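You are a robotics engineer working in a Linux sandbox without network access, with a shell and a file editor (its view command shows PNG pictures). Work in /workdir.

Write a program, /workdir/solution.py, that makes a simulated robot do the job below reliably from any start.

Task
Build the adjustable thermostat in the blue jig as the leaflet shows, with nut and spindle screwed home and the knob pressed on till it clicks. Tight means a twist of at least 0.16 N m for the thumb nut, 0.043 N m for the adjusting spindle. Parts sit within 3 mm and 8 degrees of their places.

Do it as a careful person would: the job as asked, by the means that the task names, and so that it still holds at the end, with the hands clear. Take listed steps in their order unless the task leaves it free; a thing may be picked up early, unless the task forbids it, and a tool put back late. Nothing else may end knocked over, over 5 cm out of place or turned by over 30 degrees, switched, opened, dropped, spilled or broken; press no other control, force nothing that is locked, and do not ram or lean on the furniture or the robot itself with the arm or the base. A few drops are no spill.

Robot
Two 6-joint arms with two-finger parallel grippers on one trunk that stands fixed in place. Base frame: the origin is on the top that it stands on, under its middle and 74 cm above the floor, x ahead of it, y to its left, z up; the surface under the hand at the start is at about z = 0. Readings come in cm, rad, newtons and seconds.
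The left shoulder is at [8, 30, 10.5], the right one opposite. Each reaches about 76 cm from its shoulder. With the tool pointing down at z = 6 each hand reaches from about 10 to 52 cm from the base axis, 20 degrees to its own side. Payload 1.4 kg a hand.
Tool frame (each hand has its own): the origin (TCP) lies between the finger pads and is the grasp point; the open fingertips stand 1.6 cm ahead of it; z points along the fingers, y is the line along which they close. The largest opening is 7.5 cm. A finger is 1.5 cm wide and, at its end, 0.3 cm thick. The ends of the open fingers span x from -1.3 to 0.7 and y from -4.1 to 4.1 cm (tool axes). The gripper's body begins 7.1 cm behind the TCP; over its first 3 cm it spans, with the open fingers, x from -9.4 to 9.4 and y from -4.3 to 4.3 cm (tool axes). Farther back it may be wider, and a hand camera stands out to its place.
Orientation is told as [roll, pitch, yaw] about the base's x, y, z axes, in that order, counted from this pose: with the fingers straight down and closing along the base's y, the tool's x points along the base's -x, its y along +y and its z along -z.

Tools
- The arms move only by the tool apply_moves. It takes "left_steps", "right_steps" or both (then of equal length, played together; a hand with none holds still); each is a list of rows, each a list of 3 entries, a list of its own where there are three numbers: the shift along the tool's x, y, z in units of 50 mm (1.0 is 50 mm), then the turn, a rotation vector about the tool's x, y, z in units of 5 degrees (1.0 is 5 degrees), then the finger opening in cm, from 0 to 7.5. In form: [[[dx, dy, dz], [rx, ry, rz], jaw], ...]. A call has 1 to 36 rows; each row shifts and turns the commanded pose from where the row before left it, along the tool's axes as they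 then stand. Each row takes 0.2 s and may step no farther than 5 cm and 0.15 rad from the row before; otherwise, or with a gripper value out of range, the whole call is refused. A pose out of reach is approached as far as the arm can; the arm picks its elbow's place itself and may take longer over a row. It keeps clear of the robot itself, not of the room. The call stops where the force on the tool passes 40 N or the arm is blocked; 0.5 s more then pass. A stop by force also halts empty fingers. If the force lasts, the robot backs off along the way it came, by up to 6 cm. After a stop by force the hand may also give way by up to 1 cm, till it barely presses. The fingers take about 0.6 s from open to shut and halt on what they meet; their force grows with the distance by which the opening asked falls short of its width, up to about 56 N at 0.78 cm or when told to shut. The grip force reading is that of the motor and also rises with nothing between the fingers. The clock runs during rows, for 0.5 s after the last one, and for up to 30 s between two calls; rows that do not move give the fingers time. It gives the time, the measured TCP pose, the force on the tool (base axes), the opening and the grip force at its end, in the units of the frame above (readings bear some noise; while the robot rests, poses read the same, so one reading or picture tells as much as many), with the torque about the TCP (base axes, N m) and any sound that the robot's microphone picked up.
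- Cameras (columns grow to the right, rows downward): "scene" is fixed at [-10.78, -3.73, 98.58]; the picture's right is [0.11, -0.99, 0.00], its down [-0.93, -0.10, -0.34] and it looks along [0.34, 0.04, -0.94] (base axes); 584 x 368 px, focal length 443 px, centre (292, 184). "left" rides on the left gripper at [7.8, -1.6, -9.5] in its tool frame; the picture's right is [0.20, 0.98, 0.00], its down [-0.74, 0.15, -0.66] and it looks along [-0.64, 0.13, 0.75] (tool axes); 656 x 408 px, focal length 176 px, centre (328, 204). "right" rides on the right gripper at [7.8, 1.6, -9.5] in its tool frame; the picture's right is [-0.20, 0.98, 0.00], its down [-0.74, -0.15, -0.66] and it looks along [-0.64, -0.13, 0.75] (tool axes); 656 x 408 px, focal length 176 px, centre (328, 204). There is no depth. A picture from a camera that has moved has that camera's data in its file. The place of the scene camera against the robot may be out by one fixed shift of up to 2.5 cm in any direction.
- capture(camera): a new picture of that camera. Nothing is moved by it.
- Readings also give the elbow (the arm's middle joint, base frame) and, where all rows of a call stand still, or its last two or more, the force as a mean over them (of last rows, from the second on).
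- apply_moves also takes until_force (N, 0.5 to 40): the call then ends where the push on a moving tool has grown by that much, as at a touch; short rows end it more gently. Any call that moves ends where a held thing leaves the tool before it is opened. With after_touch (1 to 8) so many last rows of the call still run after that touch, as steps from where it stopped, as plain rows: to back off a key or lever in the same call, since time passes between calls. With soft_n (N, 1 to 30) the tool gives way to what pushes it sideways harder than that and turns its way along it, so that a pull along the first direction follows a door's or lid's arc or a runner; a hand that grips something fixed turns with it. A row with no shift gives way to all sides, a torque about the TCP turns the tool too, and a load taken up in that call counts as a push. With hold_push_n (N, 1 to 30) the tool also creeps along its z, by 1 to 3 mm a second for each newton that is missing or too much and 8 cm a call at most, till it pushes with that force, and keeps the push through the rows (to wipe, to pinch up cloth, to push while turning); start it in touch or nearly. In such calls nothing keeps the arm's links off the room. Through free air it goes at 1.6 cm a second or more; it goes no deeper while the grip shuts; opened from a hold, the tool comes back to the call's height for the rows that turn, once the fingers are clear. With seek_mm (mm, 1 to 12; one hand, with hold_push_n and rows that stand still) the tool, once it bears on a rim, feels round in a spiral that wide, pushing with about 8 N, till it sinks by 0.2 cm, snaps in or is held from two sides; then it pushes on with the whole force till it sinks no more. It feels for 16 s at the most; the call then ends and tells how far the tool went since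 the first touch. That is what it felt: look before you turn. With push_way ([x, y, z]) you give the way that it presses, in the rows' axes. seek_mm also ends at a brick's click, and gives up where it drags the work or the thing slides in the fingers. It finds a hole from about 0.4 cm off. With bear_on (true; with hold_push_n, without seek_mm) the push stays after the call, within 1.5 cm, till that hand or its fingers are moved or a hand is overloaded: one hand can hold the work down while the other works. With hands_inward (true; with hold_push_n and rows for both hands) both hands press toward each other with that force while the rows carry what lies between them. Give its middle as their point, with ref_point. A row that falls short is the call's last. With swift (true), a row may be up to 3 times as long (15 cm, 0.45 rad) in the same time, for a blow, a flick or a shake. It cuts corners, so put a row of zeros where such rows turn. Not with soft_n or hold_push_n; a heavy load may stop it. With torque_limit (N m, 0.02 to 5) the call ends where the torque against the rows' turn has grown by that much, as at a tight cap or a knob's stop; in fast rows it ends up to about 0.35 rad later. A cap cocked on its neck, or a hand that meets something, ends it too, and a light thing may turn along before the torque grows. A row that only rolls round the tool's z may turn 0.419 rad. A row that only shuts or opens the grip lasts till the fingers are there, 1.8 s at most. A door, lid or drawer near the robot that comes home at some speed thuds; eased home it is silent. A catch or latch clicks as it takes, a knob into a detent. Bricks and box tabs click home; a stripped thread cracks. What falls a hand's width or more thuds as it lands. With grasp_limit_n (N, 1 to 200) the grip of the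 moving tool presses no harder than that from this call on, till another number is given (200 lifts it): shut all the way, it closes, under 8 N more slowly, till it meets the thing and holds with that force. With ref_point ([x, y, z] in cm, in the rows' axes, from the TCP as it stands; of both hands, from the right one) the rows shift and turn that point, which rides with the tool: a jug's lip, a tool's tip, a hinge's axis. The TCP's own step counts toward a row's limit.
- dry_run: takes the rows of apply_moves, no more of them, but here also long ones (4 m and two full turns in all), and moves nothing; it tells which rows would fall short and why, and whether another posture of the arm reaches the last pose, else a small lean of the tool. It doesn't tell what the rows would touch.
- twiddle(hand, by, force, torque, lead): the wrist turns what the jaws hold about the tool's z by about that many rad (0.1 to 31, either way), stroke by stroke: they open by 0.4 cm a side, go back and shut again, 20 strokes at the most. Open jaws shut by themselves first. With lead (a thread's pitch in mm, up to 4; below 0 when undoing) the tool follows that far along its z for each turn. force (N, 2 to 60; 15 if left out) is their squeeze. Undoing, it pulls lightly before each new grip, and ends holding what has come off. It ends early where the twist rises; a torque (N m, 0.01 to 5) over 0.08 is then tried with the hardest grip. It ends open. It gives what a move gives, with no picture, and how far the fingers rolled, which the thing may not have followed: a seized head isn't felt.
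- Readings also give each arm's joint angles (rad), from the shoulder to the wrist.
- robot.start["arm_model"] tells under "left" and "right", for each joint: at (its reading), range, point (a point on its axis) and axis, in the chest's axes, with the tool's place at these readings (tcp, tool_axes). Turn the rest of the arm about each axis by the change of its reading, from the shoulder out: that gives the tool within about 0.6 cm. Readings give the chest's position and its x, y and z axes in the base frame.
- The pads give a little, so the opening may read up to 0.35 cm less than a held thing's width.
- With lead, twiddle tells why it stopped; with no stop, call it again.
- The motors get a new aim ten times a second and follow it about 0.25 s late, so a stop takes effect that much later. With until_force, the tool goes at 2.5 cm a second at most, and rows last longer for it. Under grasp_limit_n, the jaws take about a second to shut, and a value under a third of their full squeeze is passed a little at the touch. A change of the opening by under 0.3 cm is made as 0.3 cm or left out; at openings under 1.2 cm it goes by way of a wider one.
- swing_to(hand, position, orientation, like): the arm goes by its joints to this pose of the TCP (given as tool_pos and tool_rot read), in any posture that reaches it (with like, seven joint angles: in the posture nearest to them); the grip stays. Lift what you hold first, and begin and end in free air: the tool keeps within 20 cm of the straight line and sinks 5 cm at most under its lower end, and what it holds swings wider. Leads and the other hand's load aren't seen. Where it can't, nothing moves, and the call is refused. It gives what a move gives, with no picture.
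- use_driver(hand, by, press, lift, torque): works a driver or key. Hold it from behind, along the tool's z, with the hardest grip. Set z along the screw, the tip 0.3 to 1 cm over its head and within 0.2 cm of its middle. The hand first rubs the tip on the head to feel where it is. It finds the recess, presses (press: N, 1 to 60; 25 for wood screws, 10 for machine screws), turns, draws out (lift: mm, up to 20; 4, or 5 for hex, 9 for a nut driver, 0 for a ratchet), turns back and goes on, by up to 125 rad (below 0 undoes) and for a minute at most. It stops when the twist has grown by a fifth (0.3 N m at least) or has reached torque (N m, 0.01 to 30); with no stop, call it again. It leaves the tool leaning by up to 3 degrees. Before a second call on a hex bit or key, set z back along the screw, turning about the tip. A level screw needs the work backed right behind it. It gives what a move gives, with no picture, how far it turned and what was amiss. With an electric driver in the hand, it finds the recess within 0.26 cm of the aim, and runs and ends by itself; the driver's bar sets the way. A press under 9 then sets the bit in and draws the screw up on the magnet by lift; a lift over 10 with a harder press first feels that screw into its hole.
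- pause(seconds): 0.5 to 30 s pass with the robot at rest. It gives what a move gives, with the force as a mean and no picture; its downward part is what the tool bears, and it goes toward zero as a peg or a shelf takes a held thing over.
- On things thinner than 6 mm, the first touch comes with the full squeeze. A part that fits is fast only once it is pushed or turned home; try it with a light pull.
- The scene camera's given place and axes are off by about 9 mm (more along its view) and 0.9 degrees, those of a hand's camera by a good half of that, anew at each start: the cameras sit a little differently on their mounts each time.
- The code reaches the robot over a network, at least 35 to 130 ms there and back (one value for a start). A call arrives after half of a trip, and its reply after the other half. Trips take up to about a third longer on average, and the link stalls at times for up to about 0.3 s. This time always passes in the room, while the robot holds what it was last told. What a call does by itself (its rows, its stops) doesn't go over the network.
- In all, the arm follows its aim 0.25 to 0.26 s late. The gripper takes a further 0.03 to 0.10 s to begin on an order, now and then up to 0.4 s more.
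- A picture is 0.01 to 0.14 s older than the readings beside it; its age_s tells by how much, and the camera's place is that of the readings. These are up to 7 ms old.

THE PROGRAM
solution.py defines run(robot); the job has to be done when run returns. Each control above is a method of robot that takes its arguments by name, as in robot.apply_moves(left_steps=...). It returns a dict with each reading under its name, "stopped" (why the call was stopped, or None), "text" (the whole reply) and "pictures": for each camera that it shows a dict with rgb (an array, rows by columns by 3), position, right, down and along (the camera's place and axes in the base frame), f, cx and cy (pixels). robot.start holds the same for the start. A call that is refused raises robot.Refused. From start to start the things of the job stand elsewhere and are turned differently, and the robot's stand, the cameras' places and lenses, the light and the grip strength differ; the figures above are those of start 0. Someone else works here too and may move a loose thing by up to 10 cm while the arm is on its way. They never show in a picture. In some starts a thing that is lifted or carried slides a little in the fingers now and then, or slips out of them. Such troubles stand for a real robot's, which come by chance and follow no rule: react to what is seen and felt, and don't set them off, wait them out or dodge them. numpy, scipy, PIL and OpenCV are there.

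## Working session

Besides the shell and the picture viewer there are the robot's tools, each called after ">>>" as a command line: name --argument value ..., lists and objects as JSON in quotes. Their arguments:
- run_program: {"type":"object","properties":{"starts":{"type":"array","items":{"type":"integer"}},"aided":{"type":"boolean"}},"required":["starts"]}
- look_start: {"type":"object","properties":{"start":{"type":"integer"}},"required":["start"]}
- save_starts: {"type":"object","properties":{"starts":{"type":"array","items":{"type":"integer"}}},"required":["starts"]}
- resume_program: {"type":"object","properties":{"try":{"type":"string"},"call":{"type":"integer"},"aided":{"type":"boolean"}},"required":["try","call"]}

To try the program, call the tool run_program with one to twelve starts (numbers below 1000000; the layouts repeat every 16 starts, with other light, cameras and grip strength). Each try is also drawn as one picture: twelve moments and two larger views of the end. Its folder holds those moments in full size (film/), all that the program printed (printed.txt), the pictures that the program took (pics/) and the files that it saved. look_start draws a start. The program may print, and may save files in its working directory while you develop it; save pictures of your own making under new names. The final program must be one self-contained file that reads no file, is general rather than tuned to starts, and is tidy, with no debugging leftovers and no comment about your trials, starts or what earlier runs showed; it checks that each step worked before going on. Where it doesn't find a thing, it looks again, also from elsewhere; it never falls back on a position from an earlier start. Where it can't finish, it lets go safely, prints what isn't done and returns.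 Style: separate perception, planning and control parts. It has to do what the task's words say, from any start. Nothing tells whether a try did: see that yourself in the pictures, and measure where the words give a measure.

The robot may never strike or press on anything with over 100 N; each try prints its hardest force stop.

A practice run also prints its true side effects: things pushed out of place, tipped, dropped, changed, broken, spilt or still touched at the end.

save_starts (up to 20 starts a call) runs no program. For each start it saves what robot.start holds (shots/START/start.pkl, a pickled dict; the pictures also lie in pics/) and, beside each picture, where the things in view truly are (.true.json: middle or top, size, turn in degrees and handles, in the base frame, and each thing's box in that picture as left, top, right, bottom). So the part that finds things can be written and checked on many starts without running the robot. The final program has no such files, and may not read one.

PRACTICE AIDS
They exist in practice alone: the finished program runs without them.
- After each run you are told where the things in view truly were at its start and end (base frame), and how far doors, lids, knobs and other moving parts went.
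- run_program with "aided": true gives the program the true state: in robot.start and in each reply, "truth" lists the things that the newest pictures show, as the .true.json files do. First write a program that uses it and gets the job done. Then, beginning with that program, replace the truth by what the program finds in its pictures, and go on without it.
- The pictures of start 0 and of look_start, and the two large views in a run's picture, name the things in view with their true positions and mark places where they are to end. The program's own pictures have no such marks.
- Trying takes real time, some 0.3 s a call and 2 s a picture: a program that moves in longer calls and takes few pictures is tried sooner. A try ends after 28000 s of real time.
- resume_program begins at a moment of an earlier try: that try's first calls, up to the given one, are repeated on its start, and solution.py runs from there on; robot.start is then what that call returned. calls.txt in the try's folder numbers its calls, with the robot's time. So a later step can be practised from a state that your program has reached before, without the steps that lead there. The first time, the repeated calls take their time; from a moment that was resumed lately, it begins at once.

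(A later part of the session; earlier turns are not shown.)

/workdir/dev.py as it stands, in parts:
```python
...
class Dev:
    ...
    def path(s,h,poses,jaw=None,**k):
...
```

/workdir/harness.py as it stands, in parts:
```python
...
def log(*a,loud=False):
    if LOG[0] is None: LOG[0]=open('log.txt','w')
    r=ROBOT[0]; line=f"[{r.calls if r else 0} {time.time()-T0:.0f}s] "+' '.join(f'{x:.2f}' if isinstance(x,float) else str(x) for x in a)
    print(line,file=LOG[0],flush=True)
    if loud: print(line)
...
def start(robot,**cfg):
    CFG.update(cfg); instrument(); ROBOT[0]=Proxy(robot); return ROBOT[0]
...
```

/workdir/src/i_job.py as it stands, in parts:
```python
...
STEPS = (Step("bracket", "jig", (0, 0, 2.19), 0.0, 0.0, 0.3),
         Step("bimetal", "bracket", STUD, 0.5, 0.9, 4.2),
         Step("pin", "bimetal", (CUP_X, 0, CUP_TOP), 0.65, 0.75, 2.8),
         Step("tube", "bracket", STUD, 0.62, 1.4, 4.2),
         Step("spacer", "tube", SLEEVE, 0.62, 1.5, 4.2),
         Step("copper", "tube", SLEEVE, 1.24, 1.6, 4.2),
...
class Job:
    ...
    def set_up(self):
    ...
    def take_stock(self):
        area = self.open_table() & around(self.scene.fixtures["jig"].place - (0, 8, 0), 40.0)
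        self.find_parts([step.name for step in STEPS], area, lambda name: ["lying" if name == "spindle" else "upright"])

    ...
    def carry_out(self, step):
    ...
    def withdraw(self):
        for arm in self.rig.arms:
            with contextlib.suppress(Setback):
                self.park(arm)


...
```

```bash
cd /workdir && cat src/h_plan.py harness.py solution.py ed.py
```

```text
from g_scene import *
# =============================================================================
# Planning: grips, viewpoints and routes
# =============================================================================

Grip = collections.namedtuple("Grip", "hand width lean")
Transfer = collections.namedtuple("Transfer", "merit arm hold width goal")

ALONG, ACROSS, QUARTERS = (0, np.pi), (np.pi / 2, -np.pi / 2), np.arange(4) * np.pi / 2
ANY_TURN = np.arange(24) * np.pi / 12
# Where the pads may meet each part: x, z, how far the fingertips reach past that, the width, the hand's yaws.
CONTACTS = {
    "bracket": [(STUD_X, 2.3, 0.8, 0.49, QUARTERS), (3.3, 2.1, 0.7, 1.2, ALONG), (3.3, 2.1, 0.7, 0.69, ACROSS)],
    "bimetal": [(x, 0.06, 0.3, 1.38 - 0.054 * x, ALONG) for x in (1.9, 2.2, 2.5)] + [(0.3, 0.06, 0.3, 1.8, ALONG)],
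    "copper": [(x, 0.06, 0.28, 1.8, ALONG) for x in (0.0, 0.3, 0.55)],
    "brass": [(x, 0.06, 0.28, 1.8, ALONG) for x in (0.15, 0.4, 0.65)],
    "bridge": [(x, 0.1, 0.3, 1.8, ALONG) for x in (2.2, 2.5, 2.8, 3.1, 3.4)],
    "tube": [(0, 1.55, 0.5, 0.85, (0,))], "pin": [(0, 1.0, 0.33, 0.4, (0,))],
    "spacer": [(0, 0.42, 0.33, 2.21, (0,))], "ring": [(0, 0.25, 0.25, 2.42, (0,))],
    "washer": [(0, 0.09, 0.1, 1.41, (0,))], "nut": [(0, 0.9, 0.42, 2.4, (0,))],
    "knob": [(0, 0.9, 0.6, 2.56, (0,))], "spindle": [(0, 2.5, 0.42, 1.8, (0,))],
}
PAD_PLACE = {"nut": 0.0, "spindle": 0.0, "knob": 0.0, "pin": 0.4, "tube": 0.25}      # along the tool's x
PARKED = np.array([0.0, -0.5, 2.2, 0.05, np.pi / 2, 0.0])
LEANS = (0.0, 0.17, -0.17, 0.35, -0.35, 0.52, -0.52)
STEEP_LEANS = tuple(sign * np.pi / 36 * k for k in range(9, 15) for sign in (1, -1))
FLAT_LEANS = tuple(sign * np.pi / 2 + lean for lean in LEANS for sign in (1, -1))
SPARE_GAP = 0.8       # how much wider than a part the fingers open
ROUTE_MARGIN = 1.5
STRANGER_HEIGHT = 9.5       # how tall things are taken to be that do not belong to the kit


def raised(poses, height):
    return pose(height * UP) @ poses


def turns_of(name):
    """The turns about its axis that leave a part as it was."""
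    return ANY_TURN if name in ROUND else QUARTERS if name == "tube" else np.zeros(1)


def finger_room(points, gap):
    """How near points in the tool frame come to the fingers."""
    return min(shape.distance(points - [0, side * gap / 2, 0], 1.0).min(initial=1.0)
               for shape, side in zip(FINGERS, (1, -1)))


def in_sight(solids, eye, points):
    """Which of the points none of the solids hides from the eye."""
    return first_hits(solids, eye, unit(points - eye))[0] > np.linalg.norm(points - eye, axis=1) - 0.3


@functools.cache
def grips_for(name, leans):
    """Hand poses in the part's frame at which the fingers meet nothing but the contact."""
    grips = []
    for (x, z, bite, width, yaws), lean in itertools.product(CONTACTS[name], leans):
        middle = PAD_PLACE.get(name, 0.12)
        to_low_corner = 0.0 if name == "spindle" else -0.35 * np.clip(lean / 0.3, -1, 1)
        for yaw in yaws:
            hand = pose((x, 0, z), turn(yaw * UP) @ turn((0, lean, 0)) @ TOOL_DOWN)
            hand = hand @ pose((-middle - to_low_corner, 0, bite - TIP))
            if finger_room(carry(inverse(hand), SHAPES[name].edges[:, :3]), width + 0.1) > 0:
                grips.append(Grip(hand, width, lean))
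    return grips


class Planner:
    """Finds postures and routes that keep the arms clear of the table, its things and each other."""

    def __init__(self, scene):
        self.scene, self.random = scene, np.random.default_rng(1)

    # ---- room ----

    def _gaps(self, points, things, within):
        """Each point's distance from the table and the things, up to a limit."""
        flat = points.reshape(-1, 3)
        beside, above = at_cells(self.scene.to_strangers, flat), flat[:, 2] - STRANGER_HEIGHT
        gaps = np.minimum(np.minimum(flat[:, 2], within), np.hypot(beside, np.maximum(above, 0)) - 0.5)
        tree = cKDTree(flat, balanced_tree=False, compact_nodes=False)
        for thing in things:
            near = tree.query_ball_point(thing.middle, thing.shape.radius + within)
            if near:
                gaps[near] = np.minimum(gaps[near], thing.shape.distance(carry(inverse(thing.world), flat[near]), within))
        return gaps.reshape(points.shape[:-1])

    def _arm_room(self, arm, postures, company=None):
        """The room around the arm's links, with the other arm as it is or in each posture of `company`."""
        balls, other = arm.balls(postures), self.scene.rig.other(arm)
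        hand, links = slice(len(HAND_BALLS) + 1), slice(len(HAND_BALLS), OWN_BASE.start)

        def apart(first, first_radii, second, second_radii):
            distance = np.linalg.norm(first[..., :, None, :] - second[..., None, :, :], axis=-1)
            return (distance - first_radii[:, None] - second_radii).min((-1, -2))
        return np.min([(self._gaps(balls[..., links, :], self.scene.leaflets, 8.0) - BALL_RADII[links]).min(-1),
                       (np.linalg.norm(balls[..., :2], axis=-1) - BALL_RADII).min(-1) - 4.0,
                       apart(balls[..., hand, :], BALL_RADII[hand], balls[..., OWN_BASE, :], BALL_RADII[OWN_BASE]),
                       *(apart(balls, BALL_RADII, other.balls(q), BALL_RADII) for q in company or [other.q])], axis=0)

    def _things(self, but=None):
        held = [arm.load for arm in self.scene.rig.arms]
        return [thing for thing in self.scene.things + self.scene.leaflets if thing is not but and thing not in held]

    def room(self, arm, postures):
        """The room around the arm, its hand and its load in each posture."""
        points = hand_points(np.ceil(arm.gap * 2) / 2)[::2]
        if arm.load:
            points = np.vstack([points, carry(arm.load.local, arm.load.shape.edges[::12, :3])])
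        gaps = self._gaps(carry_all(arm.hand_pose(postures), points), self._things(), 2 * ROUTE_MARGIN)
        return np.minimum(gaps.min(-1), self._arm_room(arm, postures))

    def _hand_room(self, hand, gap, things):
        """The room around a hand at work; parts of it that are far from the tips need more."""
        points = hand_points(round(gap, 1))
        outer = (self._gaps(carry(hand, points), things, 2.0) - 0.06 * (TIP - points[:, 2])).min()
        near = [carry(inverse(hand) @ thing.world, thing.shape.edges[::2, :3]) for thing in things
                if np.linalg.norm(thing.middle - hand[:3, 3]) < thing.shape.radius + 7]
        return min(outer, finger_room(np.vstack(near), gap)) if near else outer

    # ---- grips ----

    def stance(self, arm, grip, part, places, rise):
        """The best of the part's poses to work at with this grip, as (merit, pose), or None."""
        hands, things, best = places @ grip.hand, self._things(part), None
        postures, margins = arm.posture(np.array([hands, raised(hands, rise)]))
        ease = np.minimum(margins.min(0), 0.3) - 0.04 * np.abs(postures[0, :, 5])
        level = np.abs(hands[:, 2, 1]) < 0.1 + (tilt_of(places[0]) < 1)
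        usable = np.flatnonzero((margins.min(0) > 0.045) & level & (hands[:, 2, 2] < -0.3))
        if len(usable):
            ease[usable] += 0.1 * np.minimum(self._arm_room(arm, postures[:, usable], [PARKED]).min(0) - 1.5, 0) * 4
        for k in sorted(usable, key=lambda k: -ease[k]):
            if ease[k] < -0.6 or (best and ease[k] + 0.8 < best[0] + 0.02):
                break
            touching, hovering = (self._hand_room(raised(hands[k], lift), grip.width + SPARE_GAP, things)
                                  for lift in (0.0, 0.5))
            sights = carry(places[k], part.shape.edges[::8, :3])
            seen = in_sight(things, carry(hands[k], arm.camera.local[:3, 3]), sights).mean()
            merit = ease[k] + 1.5 * min(touching, 0.2) + min(hovering, 0.5) - 0.5 * (1 - seen)
            if touching > -0.09 and hovering > 0.12 and (best is None or merit > best[0]):
                best = (merit, places[k])
        return best

    def transfer(self, part, start, goal, rise):
        """The best way to take the part from its start to the goal in one grip, or None."""
        turns = np.array([pose(rotation=angle) for angle in turns_of(part.name)])
        lying = sum(tilt_of(where) > 1 for where in (start, goal))
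        leans, best = (LEANS, STEEP_LEANS, FLAT_LEANS)[lying], None
        for grip, arm in itertools.product(grips_for(part.name, leans), self.scene.rig.arms):
            awkward = 0.8 * abs(abs(grip.lean) - lying * np.pi / 4)
            if best and 2.2 - awkward < best.merit:
                continue
            pick = self.stance(arm, grip, part, start @ turns, 2.0)
            place = pick and self.stance(arm, grip, part, goal @ turns, rise)
            if place and (best is None or pick[0] + place[0] - awkward > best.merit):
                spin = inverse(start) @ pick[1]
                best = Transfer(pick[0] + place[0] - awkward, arm, spin @ grip.hand, grip.width, place[1] @ inverse(spin))
        return best

    def free_spots(self, part, attitude, near):
        """Poses of the part on the open table, roughly in the order of their distance from a point."""
        rest = stencil(part.name, attitude)[0]
        rest = pose(-carry(rest, part.shape.middle) * [1, 1, 0]) @ rest
        taken = footprint([*self._things(part), self.scene.trunk]) | (self.scene.to_strangers < 3)
        cells = CELLS[~grown(taken, part.shape.radius + 2.5) & (CELLS[..., 0] > 10) & (CELLS[..., 0] < 45)]
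        order = np.argsort(np.linalg.norm(cells - near[:2], axis=1) * self.random.uniform(1, 4, len(cells)))
        return (pose((*cell, 0), self.random.uniform(-np.pi, np.pi)) @ rest for cell in cells[order[:40]])

    def relay(self, part, goal, rise):
        """A transfer to a spot on the table from which a second one reaches the goal, or None."""
        attitude, options = "lying" if tilt_of(part.world) > 1 else "upright", []
        for spot in self.free_spots(part, attitude, (2 * goal[:3, 3] + part.place) / 3):
            second = self.transfer(part, spot, goal, rise)
            first = second and self.transfer(part, part.world, spot, 2.0)
            if first:
                options.append((first.merit + 2 * second.merit, first))
            if len(options) > 2:
                break
        return max(options, key=lambda option: option[0])[1] if options else None

    def stroke(self, hand):
        """The arm that can best roll round this upright hand's axis, and the hand's turns in a clockwise stroke."""
        options = []
        for arm in self.scene.rig.arms:
            outward = hand[:2, 3] - arm.foot.place[:2]
            angles = yaw_of(hand @ pose(rotation=TOOL_DOWN)) - np.arctan2(*outward[::-1]) + np.linspace(-1.9, 1.9, 17)
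            turns = np.array([pose(rotation=angle) for angle in angles])
            margins = arm.posture(np.array([hand @ turns, raised(hand @ turns, 1.0)]))[1].min(0)
            options.append((np.minimum(margins, 0.3).sum() - 10 * (margins.min() < 0.04), arm, turns))
        return max(options, key=lambda option: option[0])[1:]

    # ---- viewpoints ----

    def viewpoint(self, arm, sights, distances, elevations, merit=None, company=()):
        """A route to a posture from which the arm's camera sees these points well, or None.

        `company` are poses that the other hand is going to take meanwhile."""
        count, uniform, target, other = 12000, self.random.uniform, sights.mean(0), self.scene.rig.other(arm)
        azimuth, elevation = uniform(-np.pi, np.pi, count), uniform(*elevations, count)
        towards = np.c_[np.cos(elevation) * np.cos(azimuth), np.cos(elevation) * np.sin(azimuth), np.sin(elevation)]
        eyes = target + towards * uniform(*distances, count)[:, None]
        leans = Rotation.from_rotvec(self.random.normal(0, 0.45, (count, 3)) * [1, 1, 0]).as_matrix()
        cameras = np.tile(np.eye(4), (count, 1, 1))
        cameras[:, :3, :3] = leans @ turns_about(UP, uniform(-np.pi, np.pi, count)) @ TOOL_DOWN @ arm.camera.local[:3, :3]
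        cameras[:, :3, 3] = eyes
        x, y, depth = np.einsum("na,nab->bn", target - eyes, cameras[:, :3, :3])
        postures, margins = arm.posture(cameras @ inverse(arm.camera.local))
        framed = (np.abs(x) < 1.2 * depth) & (np.abs(y) < 0.75 * depth)
        past_hand = (y < -0.4 * depth) | (np.abs(x) > (0.75 + 0.04 * arm.gap) * depth + 0.55 * y)
        usable = np.flatnonzero(framed & past_hand & (margins > 0.06))
        worth = -0.05 * np.linalg.norm(eyes - target, axis=1) - 0.03 * depth - 0.08 * np.abs(postures - arm.q).max(1)
        worth = worth + (merit(towards) if merit else 0)
        theirs = [other.q] + [other.posture(hand)[0] for hand in company]
        usable = usable[self._arm_room(arm, postures[usable], theirs) > ROUTE_MARGIN]
        usable = usable[np.argsort(-worth[usable])[:400]]
        usable = usable[self.room(arm, postures[usable]) > ROUTE_MARGIN][:60] if len(usable) else usable
        standing = self._things() + [self.scene.trunk, *other.links, other.foot]
        moments = [standing + other.solids_at(hand) for hand in company or [other.hand.world]]
        for k in usable:
            local, own = carry(inverse(cameras[k]), sights), arm.solids_at(cameras[k] @ inverse(arm.camera.local))
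            shown = (np.abs(local[:, :2]) < [1.6, 1.0] * local[:, 2:]).all(1) & in_sight(own, eyes[k], sights)
            worth[k] += 3.0 * np.mean([shown & in_sight(solids, eyes[k], sights) for solids in moments])
        for k in usable[np.argsort(-worth[usable])[:8]]:
            if "no clear posture" not in arm.objection(postures[k:k + 1]):
                route = self.route(arm, postures[k], 15)
                if route:
                    return route
        return None

    # ---- routes ----

    def _is_clear(self, arm, stations):
        legs = [np.linspace(a, b, int(np.abs(b - a) @ [45, 45, 35, 25, 20, 12] / 2.0) + 2) for a, b in zip(stations, stations[1:])]
        postures = np.vstack(legs)
        tips = arm.hand_pose(postures)[:, :3, 3]
        room = self.room(arm, postures)
        needed = ROUTE_MARGIN
        for end in (0, -1):
            needed = np.minimum(needed, min(0.7 * room[end], room[end] - 0.1) + 0.15 * np.linalg.norm(tips - tips[end], axis=1))
        return (room >= needed).all() and not arm.objection(postures[np.linspace(1, len(postures) - 1, 24).astype(int)])

    def route(self, arm, goal, tries=150):
        """Postures that lead the arm to the goal posture: straight, over the top, or by a random way."""
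        start, back, limits = arm.q, -np.eye(6)[1], arm.kinematics.range
        routes = [[goal]] + [[start + back * lift] * (lift > 0) + [goal + back * sink] * (sink > 0) + [goal]
                             for lift, sink in itertools.product((0, 0.12, 0.25, 0.45), repeat=2) if lift + sink]
        routes.sort(key=lambda route: np.linalg.norm(np.diff([start, *route], axis=0), axis=1).sum())
        for size in np.linspace(0.15, 0.7, tries):
            lift, sink = self.random.choice((0.1, 0.25), 2)
            way = (start + goal) / 2 + back * 0.4 + self.random.normal(0, size, 6)
            routes.append([start + back * lift, way, goal + back * sink, goal])
        for route in routes:
            inside = all(((limits[:, 0] + 0.04 < q) & (q < limits[:, 1] - 0.04)).all() for q in route[:-1])
            if inside and self._is_clear(arm, [start, *route]):
                return route
        return None
"""Development only: logging, overlays, checkpoints."""
import sys,os,pickle,time,json,glob,traceback
sys.path[:0]=['/workdir/src','/workdir']
import i_job
from i_job import *
np.set_printoptions(precision=2,suppress=True,linewidth=200)
T0=time.time()
class Proxy:
    def __init__(s,robot,calls=0): s.__dict__.update(robot=robot,calls=calls,start=robot.start,Refused=robot.Refused,truth={},last=robot.start); s.note(robot.start)
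    def note(s,r):
        tr=r.get('truth') or []
        if isinstance(tr,dict): tr=tr.get('things',[])
        s.now=tr
        for t in tr:
            k=(t['name'],)+(tuple(np.round(t['centre'][:2])) if 'spacer' in t['name'] else ()); s.truth[k]=t
    def __getattr__(s,name):
        f=getattr(s.robot,name)
        def g(**k):
            s.calls+=1; r=f(**k); s.note(r)
            if 'time' in r: s.last=r
            if name not in('capture','dry_run'):
                if r.get('stopped') or any(w in r['text'].lower() for w in ('short','click','crack','thud','sound','hear')):
                    log('TEXT',name,r.get('stopped'),[l for l in r['text'].split('\n') if l and not l.startswith(('left_','right_','chest','time'))],[k for k in r if k not in s.start and k!='truth'])
            return r
        return g
ROBOT=[None]; LOG=[None]
def log(*a,loud=False):
    if LOG[0] is None: LOG[0]=open('log.txt','w')
    r=ROBOT[0]; line=f"[{r.calls if r else 0} {time.time()-T0:.0f}s] "+' '.join(f'{x:.2f}' if isinstance(x,float) else str(x) for x in a)
    print(line,file=LOG[0],flush=True)
    if loud: print(line)
SH={**{k:v for k,v in SHAPES.items()},'f0':FINGERS[0],'f1':FINGERS[1]}; SHID={id(v):k for k,v in SH.items()}
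class P(pickle.Pickler):
    def persistent_id(s,o):
        if isinstance(o,Proxy): return 'robot'
        if isinstance(o,Shape): return SHID.get(id(o))
class U(pickle.Unpickler):
    def persistent_load(s,k): return ROBOT[0] if k=='robot' else SH[k]
def save(name,o):
    with open(name,'wb') as f: P(f).dump(o)
def load(name):
    with open(name,'rb') as f: return U(f).load()
def overlay(c,focus=None,s=3,half=(75,60),dots=True):
    v=c.view; im=cv2.resize(v.rgb[:,:,::-1].astype('u1'),None,fx=s,fy=s,interpolation=cv2.INTER_CUBIC)
    if dots:
      for p,o,k,cl,u in zip(c.pixels,c.offsets,c.contrast,c.clear,c.usable):
        if not u: continue
        col=(0,255,0) if (abs(o)<.8 and k>9) else (0,0,255)
        if not cl: col=(255,255,0) if col[1] else (255,0,255)
        cv2.circle(im,tuple(int(x) for x in ((p+.5)*s*16-8)),9,col,-1,cv2.LINE_AA,4)
    if focus is not None:
        x,y=np.clip(v.project(focus)[0],half,v.size-half).astype(int); im=im[(y-half[1])*s:(y+half[1])*s,(x-half[0])*s:(x+half[0])*s]
    return np.ascontiguousarray(im[::-1,::-1])
FOCUS=[None]; N=[0]
def wrap_method(cls,name,after=None,before=None):
    f=getattr(cls,name)
    def g(self,*a,**k):
        if before: before(self,*a,**k)
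        t=time.time(); r=f(self,*a,**k)
        if after: after(self,r,time.time()-t,*a,**k)
        return r
    setattr(cls,name,g)
def sig(b,f): return np.sqrt(np.diag(b.of(f)))*[10,10,10,1e3,1e3,1e3]
MM=np.array([10,10,10,1e3,1e3,1e3])
def V(t): return '['+' '.join(f'{x:.1f}' for x in t[:3])+'|'+' '.join(f'{x:.0f}' for x in t[3:])+']'
def after_fit(s,fit,dt,views,*a,**k):
    N[0]+=1; p=FOCUS[0] if FOCUS[0] in s.parts else None; os.makedirs('dbg',exist_ok=True)
    ims=[overlay(c,p.middle,4) if p else overlay(c,None,2) for c in fit.contours]
    im=np.hstack(ims); cv2.putText(im,f'{N[0]} {p.name if p else ""}',(4,16),0,.6,(0,255,255),1); cv2.imwrite(f'dbg/{N[0]:04d}.jpg',im,[1,88])
    txt=' '.join(f'{b.name[:5]}={fit.match(b):.2f}/{fit.seen(b):.0f}' for b in ([p,s.fixtures['jig']] if p else list(s.fixtures.values())) if fit.seen(b))
    hands=' '.join(a.side[0]+V(fit.moved[a.hand]*MM) for a in s.rig.arms if a.hand in fit.moved)
    log(f'  look{N[0]}',txt,hands,*(['part',V(fit.moved[p]*MM),'sig',V(sig(s.belief,p))] if p in fit.moved else []))
def before_fit(s,views,*a,**k):
    if CFG.get('keep'):
        os.makedirs('dbg',exist_ok=True)
        for v in views: v.__dict__.pop('tints',None)
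        save(f'dbg/{N[0]+1:04d}.pkl',(s,views,FOCUS[0]))
CFG={}
def instrument():
    wrap_method(Scene,'fit',after_fit,before_fit)
    wrap_method(Scene,'fit_fingers',lambda s,r,dt,arm:log('fingers',arm.side,arm.gap,r,arm.camera.local[:3,3],sig(s.belief,arm.camera).round(1)))
    st={}
    wrap_method(Arm,'settle',lambda s,r,dt,frame,goal,tol,*a:log('  settle',r,ROBOT[0].calls-st['n'],V(st['m']),'->',V(miss_of(frame,goal)*MM)),lambda s,frame,goal,*a:st.update(n=ROBOT[0].calls,m=miss_of(frame,goal)*MM))
    wrap_method(Arm,'shut',lambda s,r,dt,f:log('shut',s.gap,ROBOT[0].last[s.side+'_grasp_force']))
    wrap_method(Planner,'route',lambda s,r,dt,arm,goal,*a:log('route',arm.side,len(r or ''),f'{dt:.1f}s',arm.hand_pose(goal)[:3,3].round(1)))
    wrap_method(Planner,'viewpoint',lambda s,r,dt,arm,target,*a,**k:log('viewpoint',arm.side,f'{dt:.1f}s',target.mean(0),None if r is None else (arm.hand_pose(r[-1])@arm.camera.local)[:3,3]-target.mean(0)))
    def tr(s,r,dt,part,start,*a,**k):
        log('transfer',part.name,start[:3,3],f'{dt:.1f}s',*([None] if r is None else [r.merit,r.arm.side,'contact',carry(r.hold,[0,0,TIP]),'toolz',(start@r.hold)[:3,2],'toolx',(start@r.hold)[:3,0],(r.goal@r.hold)[:3,0]]))
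    wrap_method(Planner,'transfer',tr)
    wrap_method(Arm,'objection',lambda s,r,dt,p:r and log('objection',len(p),r[:230]))
    def pl(s,r,dt,step,**k):
        if not CFG.get('pulses'): return
        I=lambda v:' '.join(f'{x*1e3:5.1f}' for x in v); l=ROBOT[0].last
        log('      pulse',I(step),'|',I(s.q-st['q']),'| dz',I(s.dead_zone[(step>0).astype(int),np.arange(6)]/DEAD_ZONE/1e3),l[s.side+'_ft_force'])
    wrap_method(Arm,'_pulse',pl,lambda s,step:st.update(q=s.q.copy()))
    wrap_method(Job,'pick',lambda s,r,dt,part,way:log('PICKED',part.name,way.arm.side,way.arm.gap,near_truth(part)),lambda s,part,*a,**k:FOCUS.__setitem__(0,part))
    wrap_method(Scene,'_refit',lambda s,r,dt,views,before,fit,sus,doubt,wit:log('REFIT',[f.name for f in sus],fit.match(*wit),'->',r.match(*wit),*[V(r.moved[f]*MM) for f in sus if f in r.moved]))
    def idn(s,r,dt,stills,name,*a):
        log('IDENT',name,len(stills),f'{dt:.1f}s',[f'{g.score:.2f}' for g in st['g'][:3]],len(r[1]),*([r[0].place,f'{np.degrees(yaw_of(r[0].world)):.0f}/{np.degrees(tilt_of(r[0].world)):.0f}',near_truth(r[0],True)] if r[0] else [None]))
    wrap_method(Scene,'identify',idn)
    import g_scene; gp=g_scene.guess_part
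    def gp2(*a): st['g']=gp(*a); return st['g']
    g_scene.guess_part=gp2
    def fs(s,r,dt,views):
        log('SCENERY',r,f'{dt:.1f}s',{n:f.place[:2] for n,f in s.fixtures.items()},[(l.place[:2],int(np.degrees(yaw_of(l.world)))) for l in s.leaflets])
    wrap_method(Scene,'find_scenery',fs,lambda s,views:save('scenery.pkl',(s,views)))
    def ns(s,r,dt,stills):
        out=[]
        for x in stills:
            x=copy.copy(x); x.__dict__.pop('tints'); x.__dict__.pop('untold'); out.append(x)
        save('stills.pkl',(s,out,ROBOT[0].truth))
    wrap_method(Scene,'note_strangers',ns)
    def fp(s,r,dt,part,step):
        if r: log('SEATED',part.name,f'match {r.match(part):.2f}/{r.seen(part):.0f}',V(twist_between(s.on_guide(step,step.seat),part.world)*MM),f'h {s.height_of(part):.2f} tilt {np.degrees(tilt_of(part.world)):.1f}',near_truth(part))
    wrap_method(Job,'fit_part',fp)
    wrap_method(Job,'wind',lambda s,r,dt,arm,th,c,idle,stride:log('WIND',r,stride,f'h {s.height_of(s.stack[-1]):.2f}',st.pop('tw'),near_truth(s.stack[-1])),lambda *a:st.update(tw=[]))
    wrap_method(Arm,'trace',lambda s,r,dt,c:st.get('tw',[]).append(r))
    wrap_method(Arm,'push',lambda s,r,dt,p,f,q:log('PUSH',f,ROBOT[0].last[s.side+'_ft_force'],s.load.place,near_truth(s.load)))
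    def co(s,r,dt,step):
        log('DONE',step.name,near_truth(s.stack[-1]),near_truth(s.stack[0])); checkpoint(s,len(s.stack))
    wrap_method(Job,'carry_out',co)
    wrap_method(Job,'take_stock',lambda s,r,dt:checkpoint(s,0))
    wrap_method(Job,'recover',None,lambda s,part:(log('RECOVER',sys.exc_info()[1],near_truth(part)),checkpoint(s,f'r{ROBOT[0].calls}')))
def near_truth(part,all=False):
    r=ROBOT[0]; ts=[t for t in (r.truth.values() if all else r.now) if NAMES.get(t['name'])==part.name]
    if not ts: return 'unseen'
    t=min(ts,key=lambda t:np.linalg.norm(part.middle-t['centre'])); return f"T{t['centre']} {t['yaw']:.0f}/{t['tilt']:.0f} z{t['foot_top_z']}"
NAMES={'thermostat bracket':'bracket','bimetal strip':'bimetal','ceramic push pin':'pin','ceramic spacer':'spacer','copper contact blade':'copper','brass contact blade':'brass','steel bridge':'bridge','washer':'washer','red stop ring':'ring','thumb nut':'nut','adjusting spindle':'spindle','black knob':'knob','square ceramic tube':'tube'}
def truth_pose(t):
    n=NAMES[t['name']]; c=np.array(t['centre'],float); y=np.radians(t['yaw'])
    if n=='spindle' and t['tilt']>45: return pose([c[0],c[1],.9],y)@pose(rotation=[0,-np.pi/2,0])@pose([0,0,-2.34])
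    return pose([c[0],c[1],1.4 if n=='brass' and t['foot_top_z'][0]>.5 else t['foot_top_z'][0]],y)@pose([-SHAPES[n].middle[0],0,0])
def start(robot,**cfg):
    CFG.update(cfg); instrument(); ROBOT[0]=Proxy(robot); return ROBOT[0]
def checkpoint(job,name):
    save(f'ck_{name}.pkl',(job,ROBOT[0].calls,ROBOT[0].truth)); log('CHECKPOINT',name,'call',ROBOT[0].calls)
def resume(path):
    job,ROBOT[0].__dict__['calls'],ROBOT[0].__dict__['truth']=load(path); return job
def add_truth_parts(job,truth):
    jig=job.scene.fixtures['jig']; p=jig.place
    true=np.array([27.5 if p[0]>25 else 22.5,np.round((p[1]-1)/5)*5+1,0]); fix=jig.world@inverse(pose(true,-np.pi/2))
    for t in truth.values():
        if t['name'] in NAMES:
            part=job.scene.add_part(NAMES[t['name']],fix@truth_pose(t))
    return fix
def tell(r,side):
    log('REPLY',{k.replace(side+'_',''):v for k,v in r.items() if (k.startswith(side) and 'elbow' not in k) or k in('stopped','time','sound')})
    log('TEXT',' / '.join(l for l in r['text'].split('\n') if not l.startswith(('left_','right_','chest','time')))[:900])
def truths(job,*names):
    r=ROBOT[0]; log('TRUTH',[(NAMES[t['name']],t['centre'],t['yaw'],t['tilt'],t['foot_top_z']) for t in r.now if NAMES.get(t['name']) in names])
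import sys; sys.path.insert(0,'/workdir')
from harness import *
def run(robot):
    robot=start(robot); job=self=Job(robot)
    try:
        job.set_up(); job.take_stock(); job.carry_out(STEPS[0]); job.withdraw()
    except Exception: log(traceback.format_exc(),loud=True)
def sub(path,a,b):
    s=open(path).read(); assert s.count(a)==1,(path,a,s.count(a)); open(path,'w').write(s.replace(a,b))
def between(path,a,b,new):
    s=open(path).read(); i=s.index(a); j=s.index(b,i) if b else len(s); open(path,'w').write(s[:i]+new+s[j:])
A,B,C,D,E_,F,G,H,I=('src/'+n+'.py' for n in 'a_geometry b_models c_fit d_find e_kinematics f_arm g_scene h_plan i_job'.split())
```

```bash
cd /workdir && cat > solution.py <<'EOF'
import sys; sys.path.insert(0,'/workdir')
from harness import *
def run(robot):
    robot=start(robot); job=self=Job(robot)
    try:
        job.set_up(); job.take_stock()
        for step in STEPS: job.carry_out(step)
        log('BUILT',loud=True)
    except Exception: log(traceback.format_exc()[-900:],loud=True)
    try: job.withdraw()
    except Exception: log(traceback.format_exc()[-900:],loud=True)
EOF
cat src/d_find.py; df -h . | tail -1
```

```text
from c_fit import *
# =============================================================================
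# Perception: finding things on the table
# =============================================================================

CELL = 0.5
CELLS = np.stack(np.meshgrid(np.arange(-6, 70, CELL), np.arange(-76, 76, CELL), indexing="ij"), -1)
SQUARE_ON = -np.pi / 2       # the yaw of something that faces the robot
FAR_EDGE = 54.0              # nothing farther ahead can be picked up


def at_level(places, level):
    return np.concatenate([places, np.broadcast_to(level, places.shape[:-1])[..., None]], -1)


def box_sum(layer, size):
    """For each cell, the sum over a box of this size around it."""
    cells = tuple(int(s / CELL) // 2 * 2 + 1 for s in size)
    return cv2.boxFilter(layer.astype(np.float32), -1, cells, normalize=False, borderType=cv2.BORDER_CONSTANT)


def distances_to(mask):
    return cv2.distanceTransform((~mask).astype(np.uint8), cv2.DIST_L2, 5) * CELL


def grown(mask, by):
    return distances_to(mask) <= by


def around(point, radius):
    return np.linalg.norm(CELLS - point[:2], axis=-1) < radius


def at_cells(layer, points):
    """What the layer holds in the cells that these points lie over."""
    cells = np.clip(np.rint((points[..., :2] - CELLS[0, 0]) / CELL).astype(int), 0, np.array(layer.shape) - 1)
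    return layer[cells[..., 0], cells[..., 1]]


def footprint(things):
    """The cells that the things stand on."""
    points, mask = at_level(CELLS, 0.1).reshape(-1, 3), np.zeros(CELLS.shape[:2], bool)
    for thing in things:
        mask |= thing.shape.distance(carry(inverse(thing.world), points), 0.1).reshape(mask.shape) < 0.1
    return mask


class Still(View):
    """A frozen view, made ready for searching; `scenery` is what is known to stand on the table."""
    COARSE = 4

    def __init__(self, view, scenery=()):
        self.__dict__.update(view.__dict__, tints=tint_maps(view.rgb, True))
        pixels = np.stack(np.meshgrid(*(np.arange(0, size, self.COARSE) + 1.5 for size in self.size)), -1)
        rays, kernel = self.rays(pixels.reshape(-1, 2)), np.ones((3, 3), np.uint8)
        robot, known = (np.minimum(first_hits(solids, self.camera.place, rays)[0], 1e3).reshape(pixels.shape[:2])
                        for solids in (self.solids, scenery))
        self.ranges = np.where(cv2.erode(robot, kernel) < 1e3, -1.0, cv2.dilate(known, kernel))
        backed = cv2.resize(np.uint8(self.ranges < 1e3), self.size, interpolation=cv2.INTER_NEAREST)
        self.tints[..., LIGHT] += self.tints[..., DARK] // 4 * 3 * backed      # on a fixture, any grey stands out
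        self.tints[..., BLACK] = cv2.dilate(self.tints[..., BLACK], kernel) * (1 - backed)
        self.blot_out(())

    def blot_out(self, parts):
        """Hides the parts that have been told, so that they are not mistaken for others."""
        mask = np.zeros(self.size[::-1], np.uint8)
        for part in parts:
            pixels, depth = self.project(carry(part.world, part.shape.edges[::3, :3]))
            if depth.min() > 1:
                cv2.fillConvexPoly(mask, cv2.convexHull(np.int32(np.rint(pixels))), 1)
        self.untold = cv2.dilate(mask, np.ones((3, 3), np.uint8)) == 0

    def sample(self, points):
        """The row and column of each point, and the pixels per cm that it is seen with (0: hidden)."""
        pixels, depth = self.project(points)
        framed = self.holds(pixels) & (depth > 1)
        x, y = np.moveaxis(np.rint(pixels * framed[..., None]).astype(int), -1, 0)
        towards = self.camera.place - points
        distance, height = np.linalg.norm(towards, axis=-1), np.maximum(towards[..., 2], 0)
        seen = framed & (distance < self.ranges[y // self.COARSE, x // self.COARSE] + 0.5) & (height > 0.4 * distance)
        return (y, x), seen * np.minimum(self.focal * np.sqrt(height / np.maximum(depth, 1) ** 3), 1.3 * self.focal / distance)


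def tints_at(stills, points, tints=slice(None)):
    """The tints that the stills show at these points, the sharpest counting most, and where they show any."""
    total, weights = 0, 0
    for still in stills:
        pixel, sharpness = still.sample(points)
        weight = sharpness ** 3
        shown = still.tints[(*pixel, tints)]
        total, weights = total + (shown.T * (weight * still.untold[pixel]).T).T, weights + weight
    return (total.T / np.maximum(255 * weights.T, 1e-6)).T, weights > 0


def covered(stills, level):
    """How sure it is that something other than the table lies in each cell: every still that sees it says so."""
    bare, seen = np.zeros(CELLS.shape[:2]), np.zeros(CELLS.shape[:2], bool)
    for still in stills:
        pixel, sharpness = still.sample(at_level(CELLS, level))
        dark, black, pale = np.moveaxis(still.tints[pixel][..., DARK:] / 255, -1, 0)
        bare = np.maximum(bare, (sharpness > 2) * (dark + black) * (1 - pale))
        seen |= sharpness > 2
    return seen * (1 - bare), seen


def find_fixtures(stills):
    """Rough poses of the jig, the board and the rack: patches of their colour with bare table around."""
    tints, seen = tints_at(stills, at_level(CELLS, 1.2))
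    found = {}
    for name, paint in (("jig", "blue"), ("board", "green"), ("rack", "green")):
        size = np.ptp(SHAPES[name].box, axis=0)[:2]
        colour, table = tints[..., TINT_OF[paint]], tints[..., DARK] + tints[..., BLACK]
        inside = box_sum(colour, size) / (box_sum(seen, size) + 0.15 * size.prod() / CELL ** 2)
        border = box_sum(table, size + 5) - box_sum(table, size)
        score = inside * border / (box_sum(seen, size + 5) - box_sum(seen, size) + 20 / CELL ** 2)
        best = np.unravel_index(score.argmax(), score.shape)
        if score[best] > 0.2:
            found[name] = pose((*CELLS[best], 0), SQUARE_ON)
            tints[(np.abs(CELLS - CELLS[best]) < size[::-1] / 2 + 2).all(-1), TINT_OF[paint]] = 0
    return found


def find_leaflets(stills):
    """The standing leaflets: long straight borders, facing the robot, between the table and a pale sheet."""
    pale, count = np.zeros((2, *CELLS.shape[:2]))
    for still in stills:
        pixel, sharpness = still.sample(at_level(CELLS, 0.0))
        pale, count = pale + (sharpness > 2) * still.tints[(*pixel, PALE)] / 255, count + (sharpness > 2)
    pale, seen = pale / np.maximum(count, 1), count > 0
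    width, leaflets = SHAPES["leaflet"].box[1, 0] * 2, []
    along, across = np.arange(-90, 90, CELL), np.arange(20, 80, CELL)

    def turned(layer, yaw):
        """The layer in the axes of a leaflet with this yaw: rows lead away from the robot."""
        places = carry(pose(rotation=yaw), at_level(np.stack(np.meshgrid(along, across), -1), 0.0))
        return cv2.remap(layer.astype(np.float32), np.float32((places[..., :2] - CELLS[0, 0])[..., ::-1] / CELL), None,
                         cv2.INTER_LINEAR)
    while len(leaflets) < 3:
        best = (0.15,)
        for yaw in SQUARE_ON + np.radians(np.arange(-70, 71, 1.5)):
            sheet, table, known = (box_sum(turned(layer, yaw), (0, 2.5)) / 5 for layer in (pale, seen - pale, seen))
            border = np.roll(sheet, -3, 0) * np.roll(table, 3, 0)
            score = box_sum(1.3 * border - 0.3 * np.roll(known, -3, 0), (width - 1, 0)) * CELL / width
            row, column = np.unravel_index(score.argmax(), score.shape)
            best = max(best, (score[row, column], yaw, along[column], across[row]))
        if len(best) == 1:
            break
        leaflets.append(Frame(pose(rotation=best[1]) @ pose((*best[2:], 0)), None, SHAPES["leaflet"], "leaflet"))
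        pale, seen = (layer * ~grown(footprint(leaflets), 3.0) for layer in (pale, seen))
    return leaflets


def find_strangers(stills, things):
    """The cells in which something stands that is none of the known things."""
    tints = tints_at(stills, at_level(CELLS, 0.6))[0]
    filled = (tints[..., :LIGHT].sum(-1) > 0.4) | ((covered(stills, 0.4)[0] > 0.5) & (tints[..., LIGHT] > 0.4))
    filled &= ~grown(footprint(things), 1.3) & (CELLS[..., 0] < FAR_EDGE)
    return filled & (box_sum(filled, (2.0, 2.0)) * CELL ** 2 > 1.2)


# =============================================================================
# Perception: telling the parts
# =============================================================================

Guess = collections.namedtuple("Guess", "score where")
BY_SIZE = ("bracket", "bridge", "bimetal", "copper", "brass", "spindle", "spacer", "ring", "nut", "knob", "washer", "tube", "pin")
CLARITY = {"knob": 0.75, "nut": 0.75}      # the share of their edges that show at best
LIKELY, SURE = 0.75, 1.1                   # scores of guesses
LEVELS = {"jig": (2.19,), "board": (BOARD_TOP, PEG_SEAT), "rack": (RACK_FLOOR, RAIL_TOP)}


def attitudes_of(name):
    return ["lying"] if name == "spindle" else ["upright"]


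@functools.cache
def stencil(name, attitude):
    """For a part at rest over the origin: its pose, points in it, their tints, and points around it."""
    shape, step = SHAPES[name], 0.05
    rest = pose(rotation=ATTITUDES[attitude])
    corners = carry(rest, np.vstack([shape.edges[:, :3], np.zeros(3)]))
    low, high = corners.min(0), corners.max(0)
    places = np.stack(np.meshgrid(*(np.arange(low[k] - 1, high[k] + 1, step) for k in (0, 1))), -1)
    eye = np.array([0, 0, 500.0])
    rays = unit(at_level(places, 0.0).reshape(-1, 3) - eye)
    distance, _, piece = first_hits([Frame(rest, None, shape)], eye, rays)
    solid = np.isfinite(distance).reshape(places.shape[:2])
    depth, gap = (cv2.distanceTransform(np.uint8(mask), cv2.DIST_L2, 5).ravel() * step for mask in (solid, ~solid))
    random = np.random.default_rng(0)
    inner = np.r_[depth.argmax(), random.choice(np.flatnonzero(depth > min(0.1, 0.6 * depth.max())), 23)]
    outer = random.choice(np.flatnonzero((gap > 0.35) & (gap < 0.6)), 20)
    tops = eye + rays[inner] * distance[inner, None]
    level = np.median(tops[:, 2])
    if name == "knob":      # its ends shine like the table
        tops[:, 2], level = low[2] + random.uniform(0.1, 0.4, 24) * (level - low[2]), low[2]
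    origin = np.r_[tops[0, :2], low[2]]
    tints = np.array([TINT_OF[shape.pieces[k].paint] for k in piece[inner]])
    return pose(-origin) @ rest, tops - origin, tints, at_level(places.reshape(-1, 2)[outer], level) - origin


def resting_places(area, fixtures, fine):
    """Points of the area on the table and on the fixtures' ledges."""
    shifts = CELL * np.array([(0, 0), (0.5, 0), (0, 0.5), (0.5, 0.5)][:4 if fine else 1])
    layers = [(area & ~footprint(fixtures), 0.0)]
    for fixture in fixtures:
        for level in LEVELS[fixture.name]:
            ledge = footprint([fixture])
            if level == PEG_SEAT:
                pegs = carry(fixture.world, at_level(np.array(BOARD_PEGS), 0.0))[:, :2]
                ledge &= np.linalg.norm(CELLS[:, :, None] - pegs, axis=-1).min(-1) < 1.4
            layers.append((area & ledge, level))
    return np.vstack([at_level(CELLS[mask] + shift, level) for mask, level in layers for shift in shifts])


def likely_poses(stills, name, attitude, places, count=20):
    """The poses at which the part's tints show in it and not around it, best first, with that contrast."""
    rest, inner, tints, outer = stencil(name, attitude)
    shown = tints_at(stills, places + inner[0], tints[0])[0]
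    places = places[np.argsort(-shown)[:min((shown > 0.08).sum(), 2000)]]
    period = np.pi / 12 if name in ROUND and attitude != "lying" else np.pi / 2 if (name, attitude) == ("tube", "upright") else 2 * np.pi
    yaws = np.arange(0, period - 0.01, np.pi / 12)
    poses = np.array([pose(rotation=yaw) for yaw in yaws])
    offsets = np.vstack([inner, outer]) @ np.swapaxes(poses[:, :3, :3], 1, 2)
    wanted, place, yaw = np.r_[tints, np.full(len(outer), tints[0])], *np.indices((len(places), len(yaws))).reshape(2, -1)
    for stride, keep in ((4, 1500), (1, 500)):
        shown, seen = tints_at(stills, places[place, None] + offsets[yaw, ::stride], wanted[::stride])
        split = len(inner) // stride
        contrast = np.where(seen, shown, 0.3)[:, :split].mean(1) - np.where(seen, shown, 0.15)[:, split:].mean(1)
        best = np.argsort(-contrast)[:keep]
        place, yaw, contrast = place[best], yaw[best], contrast[best]
    found = []
    while len(place) and len(found) < count and contrast[0] > 0.08:
        found.append((contrast[0], pose(places[place[0]], yaws[yaw[0]]) @ rest))
        apart = np.abs(places[place] - places[place[0]]) > [0.8, 0.8, 0.1]
        distinct = apart.any(1) | (np.abs(wrap(yaws[yaw] - yaws[yaw[0]], period)) > 0.6)
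        place, yaw, contrast = place[distinct], yaw[distinct], contrast[distinct]
    return found


def appraise(stills, name, where, doubt, others):
    """Fits a part near this pose to the stills that show it best; its score is the share of its edges seen."""
    belief, shape = Belief(), SHAPES[name]
    part = belief.reset(Frame(where, None, shape, name), 0 * doubt)
    belief.widen(part, doubt, np.eye(3))
    sights = carry(where, shape.edges[::len(shape.edges) // 16, :3])
    sharpness = np.array([np.percentile(still.sample(sights)[1], 25) for still in stills])
    views = [copy.copy(stills[k]) for k in np.argsort(-sharpness)[:3] if sharpness[k] > 0.6 * sharpness.max()]
    if not views:
        return Guess(0.0, where)
    for view in views:
        view.camera = belief.reset(Frame(view.camera.world), spread(0.05, 0.003))
    fit = Fit(belief, [(view, [part]) for view in views], others)
    return Guess(min(fit.match(part) / CLARITY.get(name, 1.0), 1.0) * fit.seen(part) / (fit.seen(part) + 4), part.world)


def is_alike(name, first, second):
    """Whether the part looks the same at both poses."""
    twist = twist_between(first, second)
    turned = tilt_of(inverse(first) @ second) if name in (*ROUND, "tube") else np.linalg.norm(twist[3:])
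    return np.linalg.norm(twist[:3]) < 0.6 and turned < 0.4


def guess_part(stills, name, attitudes, places, others):
    """The distinct poses that a part may have, best first; edges and tints make up the score."""
    guesses = []
    for attitude in attitudes:
        rest, inner, tints, outer = stencil(name, attitude)
        for rank, (_, where) in enumerate(likely_poses(stills, name, attitude, places)):
            if rank > 5 and max(guess.score for guess in guesses) > SURE:
                break
            on_rails = abs(where[2, 3] - RAIL_TOP) < 0.01
            doubt = spread((0.33, 0.33, 0.02 + 0.1 * on_rails), (0.005 + 0.08 * on_rails,) * 2 + (0.12,))
            match, where = appraise(stills, name, where, doubt, others)
            shown = [tints_at(stills, carry(where @ inverse(rest), points), wanted)[0].mean()
                     for points, wanted in ((inner, tints), (outer, tints[0]))]
            guesses.append(Guess(match + 0.5 * min((shown[0] - shown[1]) / CLARITY.get(name, 1.0), 0.9), where))
    guesses.sort(key=lambda guess: -guess.score)
    return [guess for k, guess in enumerate(guesses) if not any(is_alike(name, guess.where, g.where) for g in guesses[:k])]
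/dev/vda        252G  2.9G   79G   4% /
```

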